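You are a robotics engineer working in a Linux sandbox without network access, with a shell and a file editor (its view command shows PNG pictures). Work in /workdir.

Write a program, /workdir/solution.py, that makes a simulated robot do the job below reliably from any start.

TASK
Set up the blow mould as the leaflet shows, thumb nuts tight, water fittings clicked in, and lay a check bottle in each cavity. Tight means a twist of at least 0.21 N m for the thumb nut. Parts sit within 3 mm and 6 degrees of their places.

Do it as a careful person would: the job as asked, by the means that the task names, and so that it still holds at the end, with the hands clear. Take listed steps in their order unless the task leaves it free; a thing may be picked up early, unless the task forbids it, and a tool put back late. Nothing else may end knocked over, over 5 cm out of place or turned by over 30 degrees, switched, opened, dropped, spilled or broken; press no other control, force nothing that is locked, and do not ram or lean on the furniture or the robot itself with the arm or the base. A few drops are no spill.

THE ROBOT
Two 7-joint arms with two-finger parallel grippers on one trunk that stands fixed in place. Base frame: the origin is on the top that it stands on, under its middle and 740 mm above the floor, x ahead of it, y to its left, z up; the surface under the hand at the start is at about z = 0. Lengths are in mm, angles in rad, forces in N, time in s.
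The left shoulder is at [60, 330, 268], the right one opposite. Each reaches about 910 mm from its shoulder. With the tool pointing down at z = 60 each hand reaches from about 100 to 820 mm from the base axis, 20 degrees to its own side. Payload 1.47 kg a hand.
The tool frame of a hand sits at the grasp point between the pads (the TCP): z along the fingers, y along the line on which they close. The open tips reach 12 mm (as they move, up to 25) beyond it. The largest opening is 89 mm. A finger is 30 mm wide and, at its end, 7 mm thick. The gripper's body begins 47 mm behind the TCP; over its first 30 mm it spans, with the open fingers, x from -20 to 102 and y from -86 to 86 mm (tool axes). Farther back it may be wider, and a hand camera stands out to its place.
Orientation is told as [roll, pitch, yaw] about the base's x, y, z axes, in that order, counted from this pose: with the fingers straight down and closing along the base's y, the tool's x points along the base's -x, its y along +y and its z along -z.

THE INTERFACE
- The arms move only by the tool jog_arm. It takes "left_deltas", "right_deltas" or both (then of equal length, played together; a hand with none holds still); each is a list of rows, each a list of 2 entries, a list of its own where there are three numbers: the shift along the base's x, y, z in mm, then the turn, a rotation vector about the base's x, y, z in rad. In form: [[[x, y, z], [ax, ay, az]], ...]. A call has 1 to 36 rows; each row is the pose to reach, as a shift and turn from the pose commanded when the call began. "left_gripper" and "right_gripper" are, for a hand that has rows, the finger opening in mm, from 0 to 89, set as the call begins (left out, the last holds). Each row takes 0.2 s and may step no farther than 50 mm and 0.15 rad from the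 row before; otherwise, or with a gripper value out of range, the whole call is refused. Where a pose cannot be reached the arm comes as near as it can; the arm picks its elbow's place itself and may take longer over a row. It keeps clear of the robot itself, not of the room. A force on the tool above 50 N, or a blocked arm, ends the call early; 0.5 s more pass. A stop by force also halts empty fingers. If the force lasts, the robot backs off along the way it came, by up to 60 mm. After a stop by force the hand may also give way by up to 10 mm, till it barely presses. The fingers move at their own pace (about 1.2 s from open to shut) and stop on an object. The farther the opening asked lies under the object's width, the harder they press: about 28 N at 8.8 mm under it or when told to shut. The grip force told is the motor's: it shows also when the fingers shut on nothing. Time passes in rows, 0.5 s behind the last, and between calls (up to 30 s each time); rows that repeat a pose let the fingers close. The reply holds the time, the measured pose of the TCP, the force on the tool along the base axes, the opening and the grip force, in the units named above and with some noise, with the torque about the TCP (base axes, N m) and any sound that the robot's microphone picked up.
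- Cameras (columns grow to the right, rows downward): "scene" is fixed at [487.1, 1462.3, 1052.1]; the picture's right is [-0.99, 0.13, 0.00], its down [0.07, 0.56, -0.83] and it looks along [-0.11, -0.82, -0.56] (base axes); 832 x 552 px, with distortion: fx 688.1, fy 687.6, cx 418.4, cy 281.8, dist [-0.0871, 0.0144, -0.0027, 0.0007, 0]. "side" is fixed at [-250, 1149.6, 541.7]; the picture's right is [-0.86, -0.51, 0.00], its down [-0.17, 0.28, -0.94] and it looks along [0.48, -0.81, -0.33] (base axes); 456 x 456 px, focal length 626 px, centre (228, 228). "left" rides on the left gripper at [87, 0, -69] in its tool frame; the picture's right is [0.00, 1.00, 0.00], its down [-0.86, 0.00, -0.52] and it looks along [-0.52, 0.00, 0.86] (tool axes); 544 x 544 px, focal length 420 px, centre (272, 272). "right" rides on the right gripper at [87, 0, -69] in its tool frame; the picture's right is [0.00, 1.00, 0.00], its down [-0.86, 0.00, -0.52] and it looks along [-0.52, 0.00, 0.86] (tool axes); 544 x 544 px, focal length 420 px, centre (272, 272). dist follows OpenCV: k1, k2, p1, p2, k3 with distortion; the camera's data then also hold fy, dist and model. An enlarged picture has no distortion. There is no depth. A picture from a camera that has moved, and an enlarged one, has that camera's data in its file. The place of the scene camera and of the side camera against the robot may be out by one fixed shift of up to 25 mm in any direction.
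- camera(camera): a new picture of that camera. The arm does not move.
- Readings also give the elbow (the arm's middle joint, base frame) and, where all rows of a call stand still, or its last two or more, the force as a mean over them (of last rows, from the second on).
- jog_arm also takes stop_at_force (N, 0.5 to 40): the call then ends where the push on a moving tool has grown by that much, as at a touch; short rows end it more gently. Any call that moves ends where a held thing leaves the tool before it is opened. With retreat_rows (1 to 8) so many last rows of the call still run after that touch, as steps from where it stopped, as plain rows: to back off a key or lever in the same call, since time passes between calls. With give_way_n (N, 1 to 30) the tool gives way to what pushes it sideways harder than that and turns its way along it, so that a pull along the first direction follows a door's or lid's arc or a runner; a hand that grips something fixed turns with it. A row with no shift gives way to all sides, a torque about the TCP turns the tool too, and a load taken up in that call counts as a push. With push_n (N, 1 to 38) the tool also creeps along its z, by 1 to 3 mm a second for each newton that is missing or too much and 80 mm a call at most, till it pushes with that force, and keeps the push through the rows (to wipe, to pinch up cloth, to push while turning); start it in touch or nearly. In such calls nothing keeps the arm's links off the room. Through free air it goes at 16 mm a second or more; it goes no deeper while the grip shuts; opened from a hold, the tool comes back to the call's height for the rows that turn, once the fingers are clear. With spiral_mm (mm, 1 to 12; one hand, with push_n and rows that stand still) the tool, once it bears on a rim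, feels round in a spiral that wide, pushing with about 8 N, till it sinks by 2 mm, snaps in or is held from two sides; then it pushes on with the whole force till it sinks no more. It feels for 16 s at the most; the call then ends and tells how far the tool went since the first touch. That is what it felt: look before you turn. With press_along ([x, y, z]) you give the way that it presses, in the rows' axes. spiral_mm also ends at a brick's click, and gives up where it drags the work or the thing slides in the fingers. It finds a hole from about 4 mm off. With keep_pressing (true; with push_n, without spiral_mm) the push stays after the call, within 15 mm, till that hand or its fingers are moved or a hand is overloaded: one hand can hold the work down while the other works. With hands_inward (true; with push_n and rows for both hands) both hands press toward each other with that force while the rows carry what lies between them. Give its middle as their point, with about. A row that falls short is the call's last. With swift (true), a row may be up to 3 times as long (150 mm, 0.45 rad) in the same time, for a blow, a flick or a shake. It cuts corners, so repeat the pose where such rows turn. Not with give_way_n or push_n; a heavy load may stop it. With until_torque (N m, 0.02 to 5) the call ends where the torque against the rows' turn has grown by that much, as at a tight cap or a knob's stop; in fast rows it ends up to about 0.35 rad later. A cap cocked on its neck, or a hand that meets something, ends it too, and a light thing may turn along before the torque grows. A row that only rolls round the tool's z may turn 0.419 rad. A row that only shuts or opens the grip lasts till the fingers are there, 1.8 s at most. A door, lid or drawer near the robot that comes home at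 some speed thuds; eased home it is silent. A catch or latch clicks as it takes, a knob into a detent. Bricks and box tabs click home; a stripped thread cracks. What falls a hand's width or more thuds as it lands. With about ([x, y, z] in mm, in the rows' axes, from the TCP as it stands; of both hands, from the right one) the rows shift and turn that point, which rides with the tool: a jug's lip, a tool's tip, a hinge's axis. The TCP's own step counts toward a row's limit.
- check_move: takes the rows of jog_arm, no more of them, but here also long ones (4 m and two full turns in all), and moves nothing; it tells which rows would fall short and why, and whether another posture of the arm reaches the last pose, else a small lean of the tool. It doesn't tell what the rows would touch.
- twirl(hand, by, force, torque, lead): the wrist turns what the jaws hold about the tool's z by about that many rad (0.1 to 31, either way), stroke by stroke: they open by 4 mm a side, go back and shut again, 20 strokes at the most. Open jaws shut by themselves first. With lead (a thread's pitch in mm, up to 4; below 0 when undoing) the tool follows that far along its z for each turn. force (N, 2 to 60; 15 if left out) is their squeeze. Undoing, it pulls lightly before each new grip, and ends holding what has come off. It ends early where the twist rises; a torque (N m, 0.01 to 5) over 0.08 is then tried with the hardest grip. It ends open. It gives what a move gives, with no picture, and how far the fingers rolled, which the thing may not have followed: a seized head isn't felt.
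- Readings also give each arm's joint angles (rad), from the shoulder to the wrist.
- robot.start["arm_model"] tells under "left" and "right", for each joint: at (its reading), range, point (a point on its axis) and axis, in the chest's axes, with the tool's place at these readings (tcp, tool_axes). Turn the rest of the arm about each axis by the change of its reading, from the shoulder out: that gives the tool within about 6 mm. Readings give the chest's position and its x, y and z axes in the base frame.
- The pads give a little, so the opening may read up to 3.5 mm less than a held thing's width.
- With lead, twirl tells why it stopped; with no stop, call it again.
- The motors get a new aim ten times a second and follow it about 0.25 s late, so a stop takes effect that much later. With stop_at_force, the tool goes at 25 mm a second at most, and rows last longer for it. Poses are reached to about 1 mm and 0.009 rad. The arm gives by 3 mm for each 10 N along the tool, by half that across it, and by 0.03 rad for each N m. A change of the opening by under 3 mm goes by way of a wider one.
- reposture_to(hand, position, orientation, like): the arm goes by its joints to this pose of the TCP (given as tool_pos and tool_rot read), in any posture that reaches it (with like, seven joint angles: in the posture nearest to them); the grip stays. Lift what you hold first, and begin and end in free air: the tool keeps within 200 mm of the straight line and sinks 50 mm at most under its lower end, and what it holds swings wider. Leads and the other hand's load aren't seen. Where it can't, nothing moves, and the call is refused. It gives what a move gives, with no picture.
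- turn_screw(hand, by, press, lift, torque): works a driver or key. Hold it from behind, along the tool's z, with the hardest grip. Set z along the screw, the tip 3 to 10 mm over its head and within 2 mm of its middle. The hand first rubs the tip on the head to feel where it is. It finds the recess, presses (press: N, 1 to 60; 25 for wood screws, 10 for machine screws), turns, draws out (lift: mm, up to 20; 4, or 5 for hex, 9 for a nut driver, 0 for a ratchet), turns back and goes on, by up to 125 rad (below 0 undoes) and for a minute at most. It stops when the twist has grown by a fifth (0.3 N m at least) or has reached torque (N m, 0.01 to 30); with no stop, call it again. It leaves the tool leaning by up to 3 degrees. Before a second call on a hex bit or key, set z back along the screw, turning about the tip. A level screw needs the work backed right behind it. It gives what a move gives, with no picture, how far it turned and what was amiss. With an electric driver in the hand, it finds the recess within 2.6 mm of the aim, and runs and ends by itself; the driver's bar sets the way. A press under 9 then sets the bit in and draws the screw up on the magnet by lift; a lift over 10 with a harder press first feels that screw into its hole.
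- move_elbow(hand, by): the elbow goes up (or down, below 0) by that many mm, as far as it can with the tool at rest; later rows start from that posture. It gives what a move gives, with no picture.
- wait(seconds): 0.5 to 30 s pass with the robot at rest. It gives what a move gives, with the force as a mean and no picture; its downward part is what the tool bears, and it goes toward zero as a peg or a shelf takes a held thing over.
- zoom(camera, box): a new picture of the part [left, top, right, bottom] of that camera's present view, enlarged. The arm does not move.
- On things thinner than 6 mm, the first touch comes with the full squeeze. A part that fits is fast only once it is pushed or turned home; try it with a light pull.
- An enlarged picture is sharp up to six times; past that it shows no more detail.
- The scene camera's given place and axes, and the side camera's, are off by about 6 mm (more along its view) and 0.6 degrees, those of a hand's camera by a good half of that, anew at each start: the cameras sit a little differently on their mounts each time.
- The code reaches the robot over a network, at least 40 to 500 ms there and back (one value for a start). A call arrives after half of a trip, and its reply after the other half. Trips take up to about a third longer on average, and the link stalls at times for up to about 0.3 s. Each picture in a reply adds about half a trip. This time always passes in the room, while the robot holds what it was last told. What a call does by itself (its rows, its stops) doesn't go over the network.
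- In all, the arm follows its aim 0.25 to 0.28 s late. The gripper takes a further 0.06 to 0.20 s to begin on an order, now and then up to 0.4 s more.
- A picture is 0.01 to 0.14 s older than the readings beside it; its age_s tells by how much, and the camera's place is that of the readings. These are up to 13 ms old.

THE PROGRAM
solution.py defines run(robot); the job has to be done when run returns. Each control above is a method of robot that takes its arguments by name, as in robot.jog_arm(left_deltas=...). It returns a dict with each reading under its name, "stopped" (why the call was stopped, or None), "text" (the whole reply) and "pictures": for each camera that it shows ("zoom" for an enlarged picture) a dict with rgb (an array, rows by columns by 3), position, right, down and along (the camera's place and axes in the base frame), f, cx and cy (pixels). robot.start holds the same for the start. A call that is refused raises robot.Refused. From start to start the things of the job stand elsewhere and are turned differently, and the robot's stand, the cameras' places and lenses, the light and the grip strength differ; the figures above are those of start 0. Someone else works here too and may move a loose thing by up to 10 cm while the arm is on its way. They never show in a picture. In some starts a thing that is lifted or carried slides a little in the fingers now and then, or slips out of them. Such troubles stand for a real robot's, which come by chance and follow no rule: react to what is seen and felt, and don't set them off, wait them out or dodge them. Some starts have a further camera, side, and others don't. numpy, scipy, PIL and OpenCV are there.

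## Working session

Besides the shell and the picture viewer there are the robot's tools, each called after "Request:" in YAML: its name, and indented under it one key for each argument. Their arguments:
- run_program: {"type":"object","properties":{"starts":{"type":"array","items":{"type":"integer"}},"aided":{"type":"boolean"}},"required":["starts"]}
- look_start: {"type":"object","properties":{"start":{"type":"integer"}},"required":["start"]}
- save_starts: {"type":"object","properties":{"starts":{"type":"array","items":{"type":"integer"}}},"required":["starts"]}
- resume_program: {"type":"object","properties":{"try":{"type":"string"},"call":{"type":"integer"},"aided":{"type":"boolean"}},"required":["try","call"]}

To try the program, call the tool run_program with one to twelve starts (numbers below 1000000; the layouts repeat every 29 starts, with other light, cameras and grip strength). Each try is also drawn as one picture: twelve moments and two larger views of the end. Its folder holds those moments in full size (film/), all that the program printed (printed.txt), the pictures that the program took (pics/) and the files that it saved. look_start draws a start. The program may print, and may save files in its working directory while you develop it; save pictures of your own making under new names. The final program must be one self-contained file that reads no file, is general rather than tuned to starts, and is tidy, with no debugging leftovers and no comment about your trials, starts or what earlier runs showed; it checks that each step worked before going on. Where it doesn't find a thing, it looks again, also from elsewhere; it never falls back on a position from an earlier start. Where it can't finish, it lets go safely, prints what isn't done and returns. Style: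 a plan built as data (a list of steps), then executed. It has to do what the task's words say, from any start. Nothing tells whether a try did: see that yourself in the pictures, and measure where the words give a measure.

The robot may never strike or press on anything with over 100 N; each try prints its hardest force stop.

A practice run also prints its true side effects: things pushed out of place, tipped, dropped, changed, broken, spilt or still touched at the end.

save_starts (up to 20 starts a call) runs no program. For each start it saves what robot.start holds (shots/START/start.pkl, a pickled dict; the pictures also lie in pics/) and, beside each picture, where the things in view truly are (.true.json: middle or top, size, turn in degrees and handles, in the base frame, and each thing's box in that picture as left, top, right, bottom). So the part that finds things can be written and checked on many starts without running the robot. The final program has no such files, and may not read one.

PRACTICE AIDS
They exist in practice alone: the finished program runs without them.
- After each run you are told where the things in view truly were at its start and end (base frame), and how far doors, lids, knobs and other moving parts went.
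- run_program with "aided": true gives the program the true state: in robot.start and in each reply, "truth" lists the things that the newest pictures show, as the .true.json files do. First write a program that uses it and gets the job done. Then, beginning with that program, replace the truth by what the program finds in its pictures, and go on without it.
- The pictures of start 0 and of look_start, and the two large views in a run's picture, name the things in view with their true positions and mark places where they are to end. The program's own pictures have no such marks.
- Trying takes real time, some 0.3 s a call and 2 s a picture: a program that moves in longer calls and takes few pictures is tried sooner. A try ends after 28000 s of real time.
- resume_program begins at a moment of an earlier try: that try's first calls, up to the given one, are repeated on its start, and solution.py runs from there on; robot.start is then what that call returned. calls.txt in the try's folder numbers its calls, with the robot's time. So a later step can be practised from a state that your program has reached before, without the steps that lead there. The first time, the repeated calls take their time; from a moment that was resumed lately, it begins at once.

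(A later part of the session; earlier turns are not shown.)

```bash
cd /workdir; cat dev/src/10_geometry.py dev/src/20_things.py
```

```text
"""Set up the blow mould as its leaflet shows. Lengths in mm, angles in rad, forces in N.

The hand cameras are calibrated on the mould. Every thing is then found by fitting the edges of
its model to pictures, and the same models keep the hands clear of the room. PLAN, at the end,
lists the steps.
"""
import contextlib
import functools
import itertools
from collections import namedtuple
from dataclasses import dataclass

import cv2
import numpy as np
from numpy.lib.stride_tricks import sliding_window_view
from numpy.linalg import inv, norm
from scipy.optimize import least_squares
from scipy.spatial.transform import Rotation

X, Y, Z = np.eye(3)
HANDS = ("left", "right")


class Trouble(Exception):
    """Something did not go as it should."""


# ---------------------------------------------------------------- poses

def turn(rotvec):
    return Rotation.from_rotvec(rotvec).as_matrix()


def rotvec(matrix):
    return Rotation.from_matrix(matrix).as_rotvec()


def frame(origin=(0, 0, 0), axes=np.eye(3)):
    pose = np.eye(4)
    pose[:3, :3], pose[:3, 3] = axes, origin
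    return pose


def apply(pose, points):
    """Points moved by a pose, or by each of a stack of poses."""
    moved = np.asarray(points, float) @ np.swapaxes(pose[..., :3, :3], -1, -2)
    return moved + (pose[:3, 3] if pose.ndim == 2 else pose[..., None, :3, 3])


def shifted(pose, by):
    pose = pose.copy()
    pose[..., :3, 3] += by
    return pose


def turned(pose, by, about):
    spin = turn(by)
    return frame(about + spin @ (pose[:3, 3] - about), spin @ pose[:3, :3])


def between(a, b, share=0.5):
    spin = rotvec(b[:3, :3] @ a[:3, :3].T)
    return shifted(turned(a, share * spin, a[:3, 3]), share * (b - a)[:3, 3])


def unit(v):
    v = np.asarray(v, float)
    return v / np.maximum(norm(v, axis=-1, keepdims=True), 1e-9)


def angle(a, b):
    return float(np.arccos(np.clip(unit(a) @ unit(b), -1, 1)))


def swing(a, b):
    """The shortest rotation vector that takes direction a to direction b."""
    axis = np.cross(a, b)
    if norm(axis) < 1e-9:
        axis = np.cross(a, X if abs(a[0]) < 0.9 else Y)
    return unit(axis) * angle(a, b)


def yaw_of(pose):
    return float(np.arctan2(pose[1, 0], pose[0, 0]))


def grid(xs, ys, zs):
    return np.stack(np.meshgrid(xs, ys, zs, indexing="ij"), -1).reshape(-1, 3).astype(float)


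def steps(low, high, pitch):
    return np.linspace(low, high, int(np.ceil((high - low) / pitch)) + 1)


def sphere(count):
    """Evenly spread directions."""
    k = np.arange(count)
    z, t = 1 - (2 * k + 1) / count, k * np.pi * (3 - np.sqrt(5))
    return np.column_stack([np.sqrt(1 - z ** 2) * np.cos(t), np.sqrt(1 - z ** 2) * np.sin(t), z])


def circle(count):
    return (np.arange(count) + 0.5) * 2 * np.pi / count


# ---------------------------------------------------------------- shapes

def line(a, b, pitch):
    """Points along a straight edge, each followed by its direction."""
    a, b = np.asarray(a, float), np.asarray(b, float)
    count = max(1, round(norm(b - a) / pitch))
    points = a + np.outer((np.arange(count) + 0.5) / count, b - a)
    return np.hstack([points, np.tile(unit(b - a), (count, 1))])


def ring(centre, radius, pitch, u=X, v=Y):
    t = circle(max(12, round(2 * np.pi * radius / pitch)))[:, None]
    return np.hstack([centre + radius * (np.cos(t) * u + np.sin(t) * v), np.cos(t) * v - np.sin(t) * u])


class Box:
    def __init__(self, xs, ys, zs):
        self.low, self.high = np.sort([xs, ys, zs]).T.astype(float)
        self.corners = grid(xs, ys, zs)

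    def distance(self, points):
        over = np.maximum(self.low - points, points - self.high)
        a, b, c = over[..., 0], over[..., 1], over[..., 2]
        outside = np.sqrt(np.maximum(a, 0) ** 2 + np.maximum(b, 0) ** 2 + np.maximum(c, 0) ** 2)
        return outside + np.minimum(np.maximum(np.maximum(a, b), c), 0)

    def edges(self, pitch):
        return [line(a, b, pitch) for a, b in itertools.combinations(self.corners, 2) if (a != b).sum() == 1]

    def limbs(self, eye, pitch):
        return []

    def skin(self, pitch):
        points = grid(*(steps(a, b, pitch) for a, b in zip(self.low, self.high)))
        return points[self.distance(points) > -1e-6]


class Cone:
    """A cylinder or truncated cone from height h0 (radius r0) to h1 (radius r1) along an axis."""

    def __init__(self, h0, h1, r0, r1=None, at=(0, 0, 0), axis=Z):
        self.h0, self.h1, self.r0, self.r1 = h0, h1, r0, r0 if r1 is None else r1
        self.at, self.axis, self.u, self.v = np.asarray(at, float), axis, np.roll(axis, 1), np.roll(axis, 2)
        self.ends = [(self.at + self.h0 * axis, self.r0), (self.at + self.h1 * axis, self.r1)]
        self.corners = np.vstack(self.edges(2.5))[:, :3]

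    def distance(self, points):
        d = points - self.at
        h = d @ self.axis
        radial = np.hypot(d @ self.u, d @ self.v) - np.interp(h, (self.h0, self.h1), (self.r0, self.r1))
        axial = np.maximum(self.h0 - h, h - self.h1)
        return np.hypot(np.maximum(radial, 0), np.maximum(axial, 0)) + np.minimum(np.maximum(radial, axial), 0)

    def edges(self, pitch):
        return [ring(centre, radius, pitch, self.u, self.v) for centre, radius in self.ends]

    def limbs(self, eye, pitch):
        """The two lines along which the mantle turns away from the eye."""
        d = eye - self.at
        radius = self.r0 + (self.r1 - self.r0) * (d @ self.axis - self.h0) / (self.h1 - self.h0)
        off_axis = np.hypot(d @ self.u, d @ self.v)
        if abs(radius) >= off_axis:
            return []
        middle, half = np.arctan2(d @ self.v, d @ self.u), np.arccos(radius / off_axis)
        ways = [np.cos(t) * self.u + np.sin(t) * self.v for t in (middle - half, middle + half)]
        return [line(*(centre + r * way for centre, r in self.ends), pitch) for way in ways]

    def skin(self, pitch):
        heights = steps(self.h0, self.h1, pitch)
        radii = np.interp(heights, (self.h0, self.h1), (self.r0, self.r1))
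        return np.vstack([ring(self.at + h * self.axis, r, pitch, self.u, self.v)[:, :3]
                          for h, r in zip(heights, radii)])


def lathe(profile, **where):
    """Cones through the (height, radius) points of a profile."""
    return [Cone(h0, h1, r0, r1, **where) for (h0, r0), (h1, r1) in zip(profile, profile[1:]) if h1 > h0]


class Shape:
    """Solids less hollows, with the edges that a camera can see of them."""

    def __init__(self, solids, hollows=(), marks=(), pitch=2.0, clear=False):
        self.solids, self.hollows, self.pitch, self.clear = solids, hollows, pitch, clear
        self.corners = np.vstack([s.corners for s in solids])
        self.low, self.high = self.corners.min(0), self.corners.max(0)
        self.middle = (self.low + self.high) / 2
        self.radius = norm(self.corners - self.middle, axis=1).max()
        edges = np.vstack([e for piece in (*solids, *hollows) for e in piece.edges(pitch)])
        edges = edges[np.unique(edges[:, :3].round(2), axis=0, return_index=True)[1]]
        self.creases = np.vstack([edges[self.is_crease(edges)], *marks])
        self.skin = np.vstack([s.skin(max(3.0, 1.5 * pitch)) for s in solids])
        self.skin = self.skin[self.distance(self.skin) < 0.05]

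    def bulk_distance(self, points):
        return np.minimum.reduce([s.distance(points) for s in self.solids])

    def distance(self, points):
        d = self.bulk_distance(points)
        for hollow in self.hollows:
            d = np.maximum(d, -hollow.distance(points))
        return d

    def is_crease(self, edges):
        u = unit(np.cross(edges[:, 3:], (0.31, 0.53, 0.79)))[:, None]
        v, t = np.cross(edges[:, None, 3:], u), circle(48)[:, None]
        filled = (self.distance(edges[:, None, :3] + 0.15 * (np.cos(t) * u + np.sin(t) * v)) < 0).mean(1)
        return (abs(filled - 0.5) > 0.08) & (abs(filled - 0.5) < 0.45)

    def hides(self, points, eye):
        """Which points the shape hides from the eye, all in its own frame."""
        ways = unit(eye - points)
        nearest = ((self.middle - points) * ways).sum(1)
        near = norm(points + nearest[:, None] * ways - self.middle, axis=1) < self.radius + 0.1
        hidden = np.zeros(len(points), bool)
        active = np.flatnonzero(near)
        along = np.maximum(0.4, nearest - self.radius)
        while len(active):
            d = self.distance(points[active] + along[active, None] * ways[active])
            hidden[active] = d < -0.02
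            along[active] += np.maximum(d, np.minimum(0.6 * along[active], 2.5))
            active = active[~hidden[active] & (along[active] < nearest[active] + self.radius)]
        return hidden

    def outline(self, eye):
        """The edge points, with their directions, that an eye in the shape's frame sees."""
        edges = np.vstack([self.creases, *(e for s in self.solids for e in s.limbs(eye, self.pitch))])
        if self.clear:
            edges = edges[~self.hides(edges[:, :3], 2 * edges[:, :3] - eye)]
        return edges[~self.hides(edges[:, :3], eye)]
# ---------------------------------------------------------------- the things of the job

SIDES = (1, -1)
MOULD_TOP, POCKET_FLOOR, POCKET_END, POCKET_Y = 40.0, 24.6, 68.1, 67.9
STUD_X, STUD_TOP, PORT_X, GUIDE_X, HOLE_Y = 68.1, 58.2, -80.0, 28.0, 128.0
INSERT_HEIGHT, INSERT_WIDTH, STEP_HEIGHT = 38.0, 55.9, 15.5

# A way to take hold: the jaws' closing axis, the width, and points that lie midway between the faces.
Hold = namedtuple("Hold", "axis width patch")


@dataclass(eq=False)
class Kind:
    name: str
    shape: Shape
    colour: str = "grey"
    count: int = 1
    holds: tuple = ()
    likes: tuple = (np.eye(4),)     # the turns that leave it looking the same
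    rests: tuple = ()               # its directions that may point up where it is let go, the usual one first
    is_round: bool = False
    berth: float = 0.0              # the room to leave around it


@dataclass(eq=False)
class Thing:
    kind: Kind
    pose: np.ndarray
    views: tuple = ()
    merit: float = 0.0
    placed: bool = False
    rechecked: bool = False     # it was doubted once, and then found in the same place

    @property
    def shape(self):
        return self.kind.shape

    @property
    def middle(self):
        return apply(self.pose, self.shape.middle)

    @property
    def is_level(self):
        """Whether it rests in its usual way."""
        return abs((self.pose[:3, :3] @ self.kind.rests[0])[2] - 1) < 0.003


def bore(low, high, radius, **where):
    """A hole with a rim at each end."""
    return [Cone(low, high, radius, **where), Cone(low - 0.3, high + 0.3, radius, **where)]


def insert_kind(name, colour, block, step, cavity, flat_ends):
    sides, length = (-INSERT_WIDTH / 2, INSERT_WIDTH / 2), 2 * max(map(abs, block))
    solids = [Box(xs, sides, (0, height)) for xs, height in ((block, INSERT_HEIGHT), (step, STEP_HEIGHT)) if xs]
    where = dict(at=Z * INSERT_HEIGHT, axis=X)
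    mouths = [Cone(x - 0.3, x + 0.3, r, **where) for x, r in cavity if x in block]
    lips = [line((a, s * r, INSERT_HEIGHT), (b, s * q, INSERT_HEIGHT), 2)
            for (a, r), (b, q) in zip(cavity, cavity[1:]) for s in SIDES]
    across = grid(steps(*block, 2), [0], steps(0, INSERT_HEIGHT, 2))
    along = grid([0], steps(*sides, 2), steps(0, STEP_HEIGHT - 1, 2))
    holds = tuple(hold for s in SIDES for hold in (Hold(s * Y, INSERT_WIDTH, across), Hold(s * X, length, along)))
    likes = (np.eye(4),) if step else (np.eye(4), frame(axes=turn(Z * np.pi)))
    return Kind(name, Shape(solids, lathe(cavity, **where) + mouths, lips), colour, 2, holds, likes,
                (Z, *(-end for end in flat_ends)))


def round_kind(name, colour, count, profile, hollows, gripped, width, rests, **looks):
    holds = (Hold(Y, width, grid([0], [0], steps(*gripped, 1))),)
    likes = tuple(frame(axes=turn(Z * t)) for t in np.arange(24) * np.pi / 12)
    return Kind(name, Shape(lathe(profile), hollows, **{"pitch": 1.0, **looks}), colour, count, holds, likes,
                rests, True)


def fitting_kind(colour):
    profile = [(0, 3.8), (0.9, 4.7), (11, 4.7), (11, 8.87), (16, 8.87), (16, 8.45), (35.9, 8.45)]
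    return round_kind(f"{colour} water fitting", colour, 1, profile, bore(20, 35.9, 2.9), (17, 35), 17.0, (Z, X))


def mould_shape():
    solids = [Box((-100, 100), (-150, 150), (0, MOULD_TOP)), Box((-70, 70), (-170, 170), (0, 8))]
    hollows, marks = [], []
    for s in SIDES:
        solids += lathe([(MOULD_TOP, 3.8), (STUD_TOP - 1.7, 3.8), (STUD_TOP, 2.9)], at=(s * STUD_X, 0, 0))
        solids += [Cone(8, 12.5, 7.3, at=(x, s * 161, 0)) for x in (-50, 50)]
        across = (s * POCKET_Y - 28.5, s * POCKET_Y + 28.5)
        hollows += [Box((-POCKET_END, POCKET_END), across, (POCKET_FLOOR, z)) for z in (MOULD_TOP, MOULD_TOP + 1)]
        for x, radius in ((GUIDE_X, 6.1), (-GUIDE_X, 6.1), (PORT_X, 5.1)):
            hollows += bore(25, MOULD_TOP, radius, at=(x, s * HOLE_Y, 0))
        marks += [ring(np.array([PORT_X, s * HOLE_Y, MOULD_TOP]), radius, 2) for radius in (9.5, 13.8)]
    return Shape(solids, hollows, marks, pitch=3.0)


def tray_shape():
    solids = [Box((-120, 120), (-105, 105), (0, 18))]
    solids += [Box((40, 84), (y - 2.6, y + 2.6), (18, 24.5)) for y in (-59, -21, 21, 59)]
    solids += [Cone(18, 26, 2.7, at=(-80, y, 0)) for y in (26, 78)]
    holes = [(-24.5, y, 6.2) for y in (-78, -26, 26, 78)] + [(-80, y, 5.2) for y in (-78, -26)]
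    return Shape(solids, [c for x, y, r in holes for c in bore(6, 18, r, at=(x, y, 0))], pitch=3.0)


BASE = insert_kind("base insert", "orange", (-2.86, 18.85), (-18.85, -2.86),
                   [(10.7, 0), (10.7, 19.5), (15.3, 24), (18.85, 24)], [X])
NECK = insert_kind("neck insert", "grey", (-23.35, 7.4), (7.4, 23.35),
                   [(-23.35, 24.3), (-14.9, 17), (4.25, 17), (4.25, 10.9), (7.4, 10.9)], [-X])
BODY = insert_kind("body insert", "grey", (-24.9, 24.9), None, [(-24.9, 23.9), (24.9, 23.9)], [X, -X])
BAR = Kind("clamp bar", Shape([Box((-15, 15), (-105, 105), (-4, 4))], bore(-4, 4, 4.9), pitch=3.0), "grey", 2,
           (Hold(X, 30.0, grid([0], steps(-16, 16, 2), steps(-4, 4, 1))),),
           tuple(frame(axes=turn(axis * np.pi)) for axis in (0 * Z, X, Y, Z)), (Z, -Z))
NUT = round_kind("thumb nut", "brass", 2, [(0, 8), (4, 8), (4, 13.7), (14, 13.7)], bore(0, 14, 4.4),
                 (4, 14), 27.4, (Z, unit(Z + X), X, -Z))
PIN = round_kind("guide pin", "grey", 2, [(0, 4.8), (1, 5.8), (12.8, 5.8), (12.8, 9.9), (16.8, 9.9), (16.8, 6.95),
                                          (51.5, 6.95), (55.2, 4.7)], [], (18, 51), 14.0, (Z, X))
BUSH = round_kind("guide bush", "brass", 2, [(0, 4.8), (1.1, 5.85), (12.9, 5.85), (12.9, 9.9), (34.9, 9.9)],
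                  bore(15, 34.9, 7.25), (13, 35), 20.0, (Z, X))
BLUE, RED = fitting_kind("blue"), fitting_kind("red")
BOTTLE = round_kind("check bottle", "clear", 2, [(0, 19), (4.6, 23.2), (58.9, 23.2), (65.5, 16.6), (84.5, 16.6)], [],
                    (15, 55), 46.7, (X,), pitch=2.0, clear=True)
SMALL_KINDS = (BASE, NECK, BODY, NUT, PIN, BUSH, BLUE, RED, BOTTLE)

MOULD = Kind("mould", mould_shape())
TRAY = Kind("tray", tray_shape())
BAR_REST = Kind("bar rest", Shape([Box((-55, 55), (s * 65, s * 75), (0, 12)) for s in SIDES]
                                  + [Box((-5.5, 5.5), (-65, 65), (0, 5))], pitch=3.0))
LEAFLET = Kind("leaflet", Shape([Box((0, 3), (-210, 210), (0, 300))], pitch=8.0), berth=4)
LEAFLET_LEAN = turn(Y * np.radians(30))
ARM_COLUMN = Kind("arm column", Shape([Cone(0, 9, 63), Cone(9, 268, 46), Box((-112, -40), (-26, 26), (12, 56))],
                                      pitch=8.0), berth=4)
POLE = Kind("camera pole", Shape([Cone(0, 55, 49), Cone(55, 90, 36), Box((-130, 66), (-32, 32), (85, 110)),
                                  Box((-75, 20), (-20, 20), (110, 350)), Box((-170, -25), (-20, 20), (350, 900))],
                                 pitch=8.0), berth=9)
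```

```bash
cd /workdir; cat dev/src/30_fit.py dev/src/35_search.py
```

```text
# ---------------------------------------------------------------- pictures and edge fitting

def in_sight(points, eyes, things):
    """Which points none of the things hides from the eye, or from each point's own eye."""
    seen = np.ones(len(points), bool)
    for thing in things:
        back = inv(thing.pose)
        seen &= ~thing.shape.hides(apply(back, points), apply(back, eyes))
    return seen


def sample(image, pixels):
    return cv2.remap(image, pixels.astype(np.float32), None, cv2.INTER_CUBIC, borderMode=cv2.BORDER_REPLICATE)


def given_pose(picture):
    """The pose that a picture gives for its camera, with the axes right, down and along."""
    axes = np.column_stack([picture["right"], picture["down"], picture["along"]])
    return frame(picture["position"], turn(rotvec(axes)))


@dataclass(eq=False)
class Camera:
    mount: np.ndarray           # its given pose on the tool
    correction: np.ndarray      # and the correction to that
    tint: np.ndarray = None     # the bench's tint in its pictures
    aside: float = 0.0          # how far it shows the jaws aside of the tool's reading


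class View:
    """A picture with the pose of its camera, and what of the robot screens it."""

    def __init__(self, picture, camera, jaws, balls):
        self.given, self.camera, self.rgb = given_pose(picture), camera, picture["rgb"]
        self.f, self.centre = picture["f"], np.array([picture["cx"], picture["cy"]]) - 0.5
        self.tool = self.given @ inv(camera.mount)
        self.screens, self.balls = [Thing(jaws, self.tool @ frame(Y * camera.aside))], balls

    @property
    def pose(self):
        return self.given @ self.camera.correction

    @property
    def eye(self):
        return self.pose[:3, 3]

    def local(self, points):
        return (points - self.eye) @ self.pose[:3, :3]

    def project(self, points):
        p = self.local(points)
        return self.centre + self.f * p[..., :2] / np.maximum(p[..., 2:], 1.0)

    def scale(self, point):
        """Pixels to a mm at that point."""
        return self.f / max(self.local(point)[2], 1.0)

    def ray(self, pixel):
        xy = (np.asarray(pixel, float) - self.centre) / self.f
        return unit(np.concatenate([xy, np.ones_like(xy[..., :1])], -1) @ self.pose[:3, :3].T)

    def on_level(self, pixel, height):
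        ray = self.ray(pixel)
        return self.eye + ray * (height - self.eye[2]) / np.minimum(ray[..., 2:], -1e-3)

    def holds(self, pixels, border=3):
        return ((pixels > border) & (pixels < np.array(self.rgb.shape[1::-1]) - 1 - border)).all(-1)

    def sees(self, points, others=()):
        return self.holds(self.project(points)) & in_sight(points, self.eye, (*self.screens, *others))

    def silhouette(self, things, margin=0.0):
        """The pixels that the things cover, grown by a margin in mm."""
        mask = np.zeros(self.rgb.shape[:2], np.uint8)
        for thing in things:
            for solid in thing.shape.solids:
                corners = apply(thing.pose, solid.corners)
                if self.local(corners)[:, 2].max() > 1:
                    hull = cv2.convexHull(self.project(corners).clip(-9000, 9000).round().astype(np.int32))
                    cv2.fillConvexPoly(mask, hull, 1)
                    cv2.polylines(mask, [hull], True, 1, int(min(1 + 2 * margin * self.scale(corners.mean(0)), 60)))
        return mask > 0

    @property
    def chroma(self):
        logs = np.log(cv2.GaussianBlur(self.rgb.astype(np.float32), (0, 0), 0.8) + 6)
        return logs[..., [0, 2]] - logs[..., 1:2]

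    @property
    @functools.lru_cache(12)
    def colours(self):
        """A mask for each colour, judged against the bench."""
        redder, bluer = np.moveaxis(self.chroma - self.camera.tint, -1, 0)
        cooler = 0.85 * bluer - 0.53 * redder
        red = (redder > 0.3) & (redder > -1.9 * bluer)
        orange = (cooler < -0.27) & (redder > -0.45 * bluer) & ~red
        masks = dict(red=red, orange=orange, brass=(bluer < -0.22) & (redder < -0.45 * bluer),
                     blue=(cooler > 0.55) & (redder < -0.3), grey=(cooler > 0.09) & (cooler < 0.55) & ~red)
        masks["bench"] = np.hypot(redder, bluer) < 0.09
        masks["clear"] = masks["grey"] | masks["bench"]
        return masks

    @functools.lru_cache(10)
    def blurred(self, sigma):
        return cv2.GaussianBlur(np.sqrt(self.rgb.astype(np.float32) + 8) * 20, (0, 0), sigma)

    def tones(self, sigma):
        """The picture smoothed by about sigma, on a scale that lifts the contrast of dark faces, and that sigma."""
        sigma = 0.8 * 1.5 ** round(np.log(max(sigma, 0.8) / 0.8) / np.log(1.5))
        return self.blurred(sigma), sigma

    def visible_edges(self, shape, pose, others=()):
        edges = shape.outline(apply(inv(pose), self.eye))
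        return edges[self.sees(apply(pose, edges[:, :3]), others)]

    def normals(self, edges, pose):
        points = apply(pose, edges[:, :3])
        pixels = self.project(points)
        way = unit(self.project(points + 0.1 * edges[:, 3:] @ pose[:3, :3].T) - pixels)
        return points, pixels, way[:, ::-1] * (1, -1)

    def find_edges(self, pixels, normals, reach):
        """Offset (pixels) and strength (0 to 1) of the likeliest edge across each model point."""
        image, sigma = self.tones(reach / 7)
        offsets = np.linspace(-reach, reach, 29)
        spots = pixels[:, None] + offsets[:, None] * normals[:, None]
        sideways = (normals[:, ::-1] * (1, -1))[:, None] * 1.5 * sigma
        profile = sum(sample(image, spots + k * sideways) for k in (-1, 0, 1)) / 3
        pitch = offsets[1] - offsets[0]
        slope = norm(profile[:, 2:] - profile[:, :-2], axis=2) / (2 * pitch) * np.hypot(sigma, 1)
        before, here, after = slope[:, :-2], slope[:, 1:-1], slope[:, 2:]
        peaks = (here > before) & (here >= after)
        merit = peaks * here / (here + 8) * np.exp(-(offsets[2:-2] / reach) ** 2 * 1.5)
        best = np.arange(len(pixels)), merit.argmax(1)
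        a, b, c = before[best], here[best], after[best]
        offset = offsets[2:-2][best[1]] + pitch * np.clip(0.5 * (a - c) / (a - 2 * b + c - 1e-6), -1, 1)
        return offset, peaks[best] * b ** 2 / (b ** 2 + 9)

    def pulls(self, edges, pose, reach):
        """Each edge point, its gradient (mm across the edge for each mm of shift), its miss and weight."""
        points, pixels, normals = self.normals(edges, pose)
        p = self.local(points)
        scale = self.f / np.median(p[:, 2])
        reach_px = max(reach * scale, 3.0)
        offset, strength = self.find_edges(pixels, normals, reach_px)
        gradient = np.column_stack([normals, -(normals * p[:, :2]).sum(1) / p[:, 2]]) * self.f / p[:, 2:] / scale
        weight = strength / (1 + (offset / (0.25 * reach_px)) ** 2)
        return points, gradient @ self.pose[:3, :3].T, offset / scale, weight


ON_LEVEL = np.diag([9, 9, 0, 0, 0, 0.2])
ANYHOW = np.diag([9, 9, 9, 0.4, 0.4, 0.4])


def scan(shape, pose, candidates, views, slack, others=()):
    """That one of a stack of candidates near a pose whose edges the views show best, to within slack mm."""
    scores = np.zeros(len(candidates))
    for view in views:
        edges = view.visible_edges(shape, pose, others)
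        edges = edges[::1 + len(edges) // 400]
        if len(edges):
            image, sigma = view.tones(slack * view.scale(apply(pose, shape.middle)))
            pixels, across = view.project(apply(candidates, edges[:, :3])), sigma * view.normals(edges, pose)[2]
            step = norm(sample(image, pixels + across) - sample(image, pixels - across), axis=-1)
            scores += (step / (step + 8)).sum(1)
    return candidates[scores.argmax()]


def refine(shape, pose, views, freedom, others=(), reaches=(2.5, 1.6, 1.0, 0.6, 0.4)):
    """Pull a pose onto the pictures' edges. The columns of freedom are its likely shifts and turns."""
    moved = np.zeros(6)
    for reach in reaches:
        seen = [(view, view.visible_edges(shape, pose, others)) for view in views]
        for _ in range(3):
            about = apply(pose, shape.middle)
            lhs, rhs = np.eye(6), -moved
            for view, edges in seen:
                if len(edges) > 5:
                    points, gradient, miss, weight = view.pulls(edges, pose, reach)
                    rows = np.hstack([gradient, np.cross(points - about, gradient)]) @ freedom
                    weight = weight / max(reach, 0.6) ** 2
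                    lhs, rhs = lhs + rows.T @ (rows * weight[:, None]), rhs + rows.T @ (miss * weight)
            step = np.linalg.solve(lhs, rhs)
            moved += step
            step = freedom @ step
            pose = shifted(turned(pose, step[3:], about), step[:3])
    return pose


def agreement(shape, pose, views, others=(), within=0.35):
    """The share of the model's visible edges that the pictures show."""
    votes = [np.zeros(8)]
    for view in views:
        edges = view.visible_edges(shape, pose, others)
        if len(edges):
            _, pixels, normals = view.normals(edges, pose)
            slack = max(within * view.scale(apply(pose, shape.middle)), 0.9)
            offset, strength = view.find_edges(pixels, normals, 3.5 * slack)
            votes.append(strength * np.exp(-0.5 * (offset / slack) ** 2))
    return float(np.concatenate(votes).mean())


def jaws_aside(view):
    """How far a picture shows the jaws to stand aside of the tool's reading."""
    jaws, closing = view.screens.pop(), view.tool[:3, 1]
    near = np.array([shifted(view.tool, closing * y) for y in steps(-3, 3, 0.25)])
    sideways = np.outer([*closing, 0, 0, 0], np.eye(6)[0])
    pose = refine(jaws.shape, scan(jaws.shape, view.tool, near, [view], 0.5), [view], sideways, (), (1.0, 0.6))
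    view.screens.append(jaws)
    return (pose - view.tool)[:3, 3] @ closing


def adjust_camera(shape, pose, views):
    """Fit a camera's mount to its pictures of a level shape. Gives the shape's pose, if enough of them agree."""
    camera, sightings = views[0].camera, []
    for view in views:
        shifts = grid(*[steps(-16, 16, 2)] * 2, [0]) @ view.pose[:3, :3].T
        own = scan(shape, pose, shifted(np.tile(pose, (len(shifts), 1, 1)), shifts), [view], 2)
        own = refine(shape, own, [view], ANYHOW, (), (5, 5, 3, 3, 2, 1.2, 0.8, 0.8))
        marks = view.visible_edges(shape, own)[::10, :3]
        if len(marks) > 15 and agreement(shape, own, [view]) > 0.65:
            sightings.append((view, marks, view.project(apply(own, marks))))

    def misses(p):
        camera.correction = frame(p[:3], turn(p[3:6] / 300))
        trial = pose @ frame((p[6], p[7], 0), turn(Z * p[8] / 300))
        return np.concatenate([0.05 * p] + [(view.project(apply(trial, marks)) - pixels).ravel()
                                            for view, marks, pixels in sightings])

    best = least_squares(misses, np.zeros(9), loss="soft_l1", f_scale=0.4).x
    if len(sightings) < 3 or np.median(abs(misses(best))) > 0.6:
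        return None
    return pose @ frame((best[6], best[7], 0), turn(Z * best[8] / 300))
# ---------------------------------------------------------------- searching pictures

SIGHTS = sphere(200)
BEARINGS = 8
DOUBTFUL, LIKELY, CERTAIN = 0.42, 0.56, 0.68     # merits of a fit


def bench_tint(views):
    """The chroma of the bench, which is the warmest of the large surfaces."""
    chroma = np.vstack([view.chroma[::4, ::4].reshape(-1, 2) for view in views])
    warmth = chroma[:, 0] - chroma[:, 1]
    low, high = np.percentile(warmth, (80, 93))
    guess = np.median(chroma[(warmth >= low) & (warmth <= high)], axis=0)
    return np.median(chroma[norm(chroma - guess, axis=1) < 0.07], axis=0)


def robot_mask(view):
    """The pixels that show the robot's arms and fingers."""
    mask = view.silhouette(view.screens, 3).astype(np.uint8)
    for centre, radius in view.balls:
        rim = centre + (radius + 18) * SIGHTS
        rim = rim[view.local(rim)[:, 2] > 20]
        if len(rim):
            cv2.fillConvexPoly(mask, cv2.convexHull(view.project(rim).round().astype(np.int32)), 1)
    return mask > 0


class Overview:
    """Several pictures of the bench, read as maps."""
    PITCH = 3.0

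    def __init__(self, views):
        self.views = views
        self.xs, self.ys = np.arange(-150, 850, self.PITCH), np.arange(-1050, 1050, self.PITCH)
        self.clear = [~robot_mask(view) for view in views]

    def share(self, colour, height):
        """How much each spot at that height looks of that colour, from -1 to 1; 0 where it is not seen."""
        spots = grid(self.xs, self.ys, [height]).reshape(len(self.xs), -1, 3)
        votes, seen = 0, 0
        for view, clear in zip(self.views, self.clear):
            layers = np.dstack([clear * (2.0 * view.colours[colour] - 1), clear]).astype(np.float32)
            layers = cv2.remap(layers, view.project(spots).astype(np.float32), None, cv2.INTER_LINEAR)
            votes, seen = votes + layers[..., 0], seen + layers[..., 1]
        return votes / np.maximum(seen, 1)

    def bench(self):
        """The lowest and the highest x and y at which the bench is seen."""
        mask = cv2.morphologyEx((self.share("bench", 0) > 0.3).astype(np.uint8), cv2.MORPH_OPEN, np.ones((5, 5)))
        return np.percentile(np.column_stack([self.xs[rows], self.ys[columns]]), (0.05, 99.95), axis=0)

    def oblongs(self, length, width, height, taken=()):
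        """The level poses, best first, at which a grey oblong lies apart from the things already taken."""
        grey = self.share("grey", height)
        spots = grid(self.xs, self.ys, [0]).reshape(*grey.shape, 3)
        for thing in taken:
            local = apply(inv(thing.pose), spots)[..., :2]
            grey[((local > thing.shape.low[:2] - 5) & (local < thing.shape.high[:2] + 5)).all(-1)] = -0.5
        half = int(np.hypot(length, width) / 2 / self.PITCH) + 5
        offsets = grid(*[np.arange(-half, half + 1) * self.PITCH] * 2, [0]).reshape(2 * half + 1, -1, 3)
        scores, yaws = [], steps(-0.2, 0.2, 0.04)
        for yaw in yaws:
            outside = (abs(offsets @ turn(Z * yaw))[..., :2] - (length / 2, width / 2)).max(-1)
            inner, rim = outside < 0, (outside > 0) & (outside < 10)
            scores.append(cv2.filter2D(grey, -1, inner / inner.sum() - rim / rim.sum(), borderType=cv2.BORDER_CONSTANT))
        best, best_yaw = np.max(scores, 0), np.argmax(scores, 0)
        for _ in range(5):
            peak = np.unravel_index(best.argmax(), best.shape)
            yield frame(spots[peak], turn(Z * yaws[best_yaw[peak]]))
            best[norm(spots - spots[peak], axis=-1) < min(length, width)] = -2


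def unexplained(view, room, bench):
    """For each colour, and for sharp edges, the pixels on the bench that the known things do not account for."""
    plain = room.all_of(MOULD, TRAY, BAR, BAR_REST)
    known_edges, scale = np.zeros(view.rgb.shape[:2], np.uint8), view.scale(view.eye * (1, 1, 0))
    for thing in plain:
        for pixel in view.project(apply(thing.pose, view.visible_edges(thing.shape, thing.pose)[:, :3])):
            cv2.circle(known_edges, pixel.round().astype(int).tolist(), 1, 1, -1)
    to_edge = cv2.distanceTransform(1 - known_edges, cv2.DIST_L2, 3) / scale
    ground = view.on_level(np.indices(known_edges.shape)[::-1].transpose(1, 2, 0), 0)[..., :2]
    free = ((ground > bench[0] + 6) & (ground < bench[1] - 6)).all(-1) & ~robot_mask(view)
    free &= ~view.silhouette(room.besides(*plain, *room.all_of(NECK, BODY)), 4)
    beside_inserts = ~view.silhouette(room.all_of(NECK, BODY), 4)
    tones = view.tones(1)[0]
    slope = np.hypot(*(norm(cv2.Sobel(tones, -1, *way), axis=-1) for way in ((1, 0), (0, 1)))) / 8
    masks = {colour: view.colours[colour] & (to_edge > 2) for colour in ("blue", "red", "orange", "brass")}
    masks["grey"] = view.colours["grey"] & ~view.silhouette(plain, 3) & beside_inserts
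    masks["sharp"] = (slope > 20) & (to_edge > 3) & beside_inserts
    return {cue: mask & free for cue, mask in masks.items()}


def blobs(view, mask):
    """The area in square mm and the middle pixel of each patch of a mask."""
    scale = view.scale(view.eye * (1, 1, 0))
    joined = cv2.morphologyEx(mask.astype(np.uint8), cv2.MORPH_CLOSE, np.ones((1 + 2 * round(2 * scale),) * 2))
    joined = cv2.morphologyEx(joined, cv2.MORPH_OPEN, np.ones((3, 3)))
    _, _, stats, middles = cv2.connectedComponentsWithStats(joined)
    return [(area / scale ** 2, middle) for area, middle in zip(stats[1:, cv2.CC_STAT_AREA], middles[1:])]


@functools.cache
def template(shape, sight):
    """Some of the edge points, about the shape's middle, that are seen from one direction."""
    edges = shape.outline(shape.middle + 330 * SIGHTS[sight])
    return edges[np.linspace(0, len(edges) - 1, 130).astype(int)] - (*shape.middle, 0, 0, 0)


def clues(view, colour, centre, pitch, half):
    """Maps around a point, pitch mm to a pixel: edges for each bearing, then the colour."""
    step = view.scale(centre) * pitch
    warp = np.column_stack([np.eye(2) * step, view.project(centre) - half * step])

    def patch(image):
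        return cv2.warpAffine(image, warp, (2 * half + 1,) * 2, flags=cv2.INTER_LINEAR | cv2.WARP_INVERSE_MAP,
                              borderMode=cv2.BORDER_REPLICATE)

    tones = patch(view.tones(0.4 * step)[0])
    across, down = cv2.Sobel(tones, -1, 1, 0, ksize=1), cv2.Sobel(tones, -1, 0, 1, ksize=1)
    energy = (across ** 2 + down ** 2).sum(-1)
    maps = []
    for t in np.arange(BEARINGS) * np.pi / BEARINGS:
        along = ((np.cos(t) * across + np.sin(t) * down) ** 2).sum(-1)
        response = (along / (energy + 1)) ** 4 * energy / (energy + 14 ** 2)
        maps.append(0.5 * response + 0.5 * cv2.dilate(response, np.ones((3, 3))))
    maps.append(patch(cv2.blur(view.colours[colour].astype(np.float32), (1 + int(step),) * 2)))
    return np.array(maps, np.float32)


def guesses(kind, turns, spots, views, count):
    """The poses, with the kind's middle at one of the spots, whose edges and colour suit the views best."""
    shape, centre = kind.shape, spots.mean(0)
    pitch = match_pitch(shape)
    totals = []
    for view in views:
        step = view.scale(centre) * pitch
        offsets = np.round((view.project(spots) - view.project(centre)) / step).astype(int)
        span, rim = abs(offsets).max(), int(1.3 * shape.radius / pitch) + 1
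        windows = sliding_window_view(clues(view, kind.colour, centre, pitch, span + rim), (2 * span + 1,) * 2, (1, 2))
        flatten = (view.project(centre + np.eye(3)) - view.project(centre)) / step
        sights = (turns.transpose(0, 2, 1) @ unit(view.eye - centre) @ SIGHTS.T).argmax(1)
        totals.append((windows, (offsets[:, 1] + span) * (2 * span + 1) + offsets[:, 0] + span, flatten, sights, rim))
    found = []
    for i, spin in enumerate(turns):
        score = 0
        for windows, where, flatten, sights, rim in totals:
            edges, to_map = template(shape, sights[i]), spin.T @ flatten
            pixels, ways = edges[:, :3] @ to_map, edges[:, 3:] @ to_map
            bearing = np.round(np.arctan2(ways[:, 0], -ways[:, 1]) * BEARINGS / np.pi).astype(int) % BEARINGS
            pixels = np.round(np.vstack([pixels, 0.75 * pixels[::4]])).astype(int).clip(-rim, rim) + rim
            layer = np.append(bearing, np.full(len(pixels) - len(bearing), BEARINGS))
            score = score + windows[layer, pixels[:, 1], pixels[:, 0]].mean(0).ravel()[where]
        found.append((score.max(), frame(spots[score.argmax()] - spin @ shape.middle, spin)))
    poses = []
    for _, pose in sorted(found, key=lambda item: -item[0]):
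        if all(np.greater(mismatch(kind, pose, other), (4 * pitch, 0.4)).any() for other in poses):
            poses.append(pose)
        if len(poses) == count:
            break
    return poses


def match_pitch(shape):
    return max(1.0, shape.radius / 18)


def mismatch(kind, a, b):
    """The distance and the angle between two poses of a kind, leaving out turns that do not show."""
    distance = norm(apply(a, kind.shape.middle) - apply(b, kind.shape.middle))
    if kind.is_round:
        return distance, angle(a[:3, 2], b[:3, 2])
    return distance, min(norm(rotvec((inv(a) @ b @ like)[:3, :3])) for like in kind.likes)


def attitudes(kind, usual):
    """Turns in which a kind may lie: as it usually rests, or any."""
    if usual:
        ups, yaws = kind.rests[:1], circle(1 if kind.is_round and kind.rests[0] @ Z else 36)
    elif kind.is_round:
        return turn([swing(Z, axis) for axis in sphere(400)])
    else:
        ups, yaws = [*np.eye(3), *-np.eye(3), *sphere(140)], circle(30)
    return np.array([turn(Z * yaw) @ turn(swing(up, Z)) for up in ups for yaw in yaws])


def merit(thing, views, room):
    """How well a thing explains the views, from about 0 to 1."""
    others = room.besides(thing)
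    if any(other.kind is thing.kind and norm(other.middle - thing.middle) < 9 for other in others):
        return 0.0
    if thing.kind is BOTTLE and any(norm(apply(body.pose, Z * INSERT_HEIGHT) - thing.middle) < 14
                                    for body in room.all_of(BODY) if body.placed):
        return 0.0      # an empty cavity has the same outline
    edges = agreement(thing.shape, thing.pose, views, others)
    inside, spill = [], []
    for view in views:
        colour, body = view.colours[thing.kind.colour], view.silhouette([thing])
        free = ~view.silhouette([*others, *view.screens], 1)
        rim = view.silhouette([thing], 6) & ~view.silhouette([thing], 2) & free
        inside.append(colour[body].sum() / (body.sum() + 1))
        spill.append((view.colours["grey"] if thing.kind is BOTTLE else colour)[rim].sum() / (rim.sum() + 500))
    gap = room.touch(thing)
    unreal = 0.04 * max(0, gap - 1.5) + 0.09 * max(0, -gap - 1.5)
    return edges - max(0, 0.35 - np.mean(inside)) - 0.5 * np.mean(spill) - unreal


def settle(thing, views, room):
    """Set a thing that is nearly level exactly so, on what it rests on."""
    up = thing.pose[:3, :3] @ thing.kind.rests[0]
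    if angle(up, Z) < 0.07:
        thing.pose = turned(thing.pose, swing(up, Z), thing.middle)
        standing = shifted(thing.pose, Z * room.lift_to_stand(thing))
        thing.pose = refine(thing.shape, standing, views, ON_LEVEL, room.besides(thing), (1.6, 1.0, 0.6, 0.4))


def polish(thing, views, room):
    """Refit a thing from nearby poses, as its fit may have caught on a highlight or a shadow."""
    for jolt in np.random.default_rng(0).normal(size=(16, 6)) * np.repeat((2.2, 0.08), 3):
        pose = shifted(turned(thing.pose, jolt[3:], thing.middle), jolt[:3])
        rival = Thing(thing.kind, refine(thing.shape, pose, views, ANYHOW, room.things, (2.2, 1.3, 0.7, 0.4)))
        rival.merit = merit(rival, views, room)
        if rival.merit > thing.merit:
            thing.pose, thing.merit = rival.pose, rival.merit


def identify(kinds, point, views, room):
    """The thing of one of the kinds that best explains the views near a point, if any does at all."""
    found = []
    for usual in (True, False):
        for kind in kinds:
            pitch, reach = match_pitch(kind.shape), 14 + 0.5 * kind.shape.radius
            spots = point + grid(*[np.arange(-reach, reach, 1.3 * pitch)] * 3)
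            spots = spots[(spots[:, 2] > 3) & (room.distance(spots, reach=99) < kind.shape.radius + 2)]
            for pose in guesses(kind, attitudes(kind, usual), spots, views, 2 if usual else 6) if len(spots) else ():
                reaches = np.geomspace(2 * pitch, 0.5, 5)
                found.append(Thing(kind, refine(kind.shape, pose, views, ANYHOW, room.things, reaches), tuple(views)))
                found[-1].merit = merit(found[-1], views, room)
        found = sorted(found, key=lambda thing: -thing.merit)[:3]
        if found and found[0].merit > CERTAIN:
            break
    else:
        for thing in found:
            if thing.merit > DOUBTFUL - 0.08:
                polish(thing, views, room)
    best = max(found, key=lambda thing: thing.merit, default=None)
    if best is None or best.merit < DOUBTFUL:
        return None
    settle(best, views, room)
    return best
```

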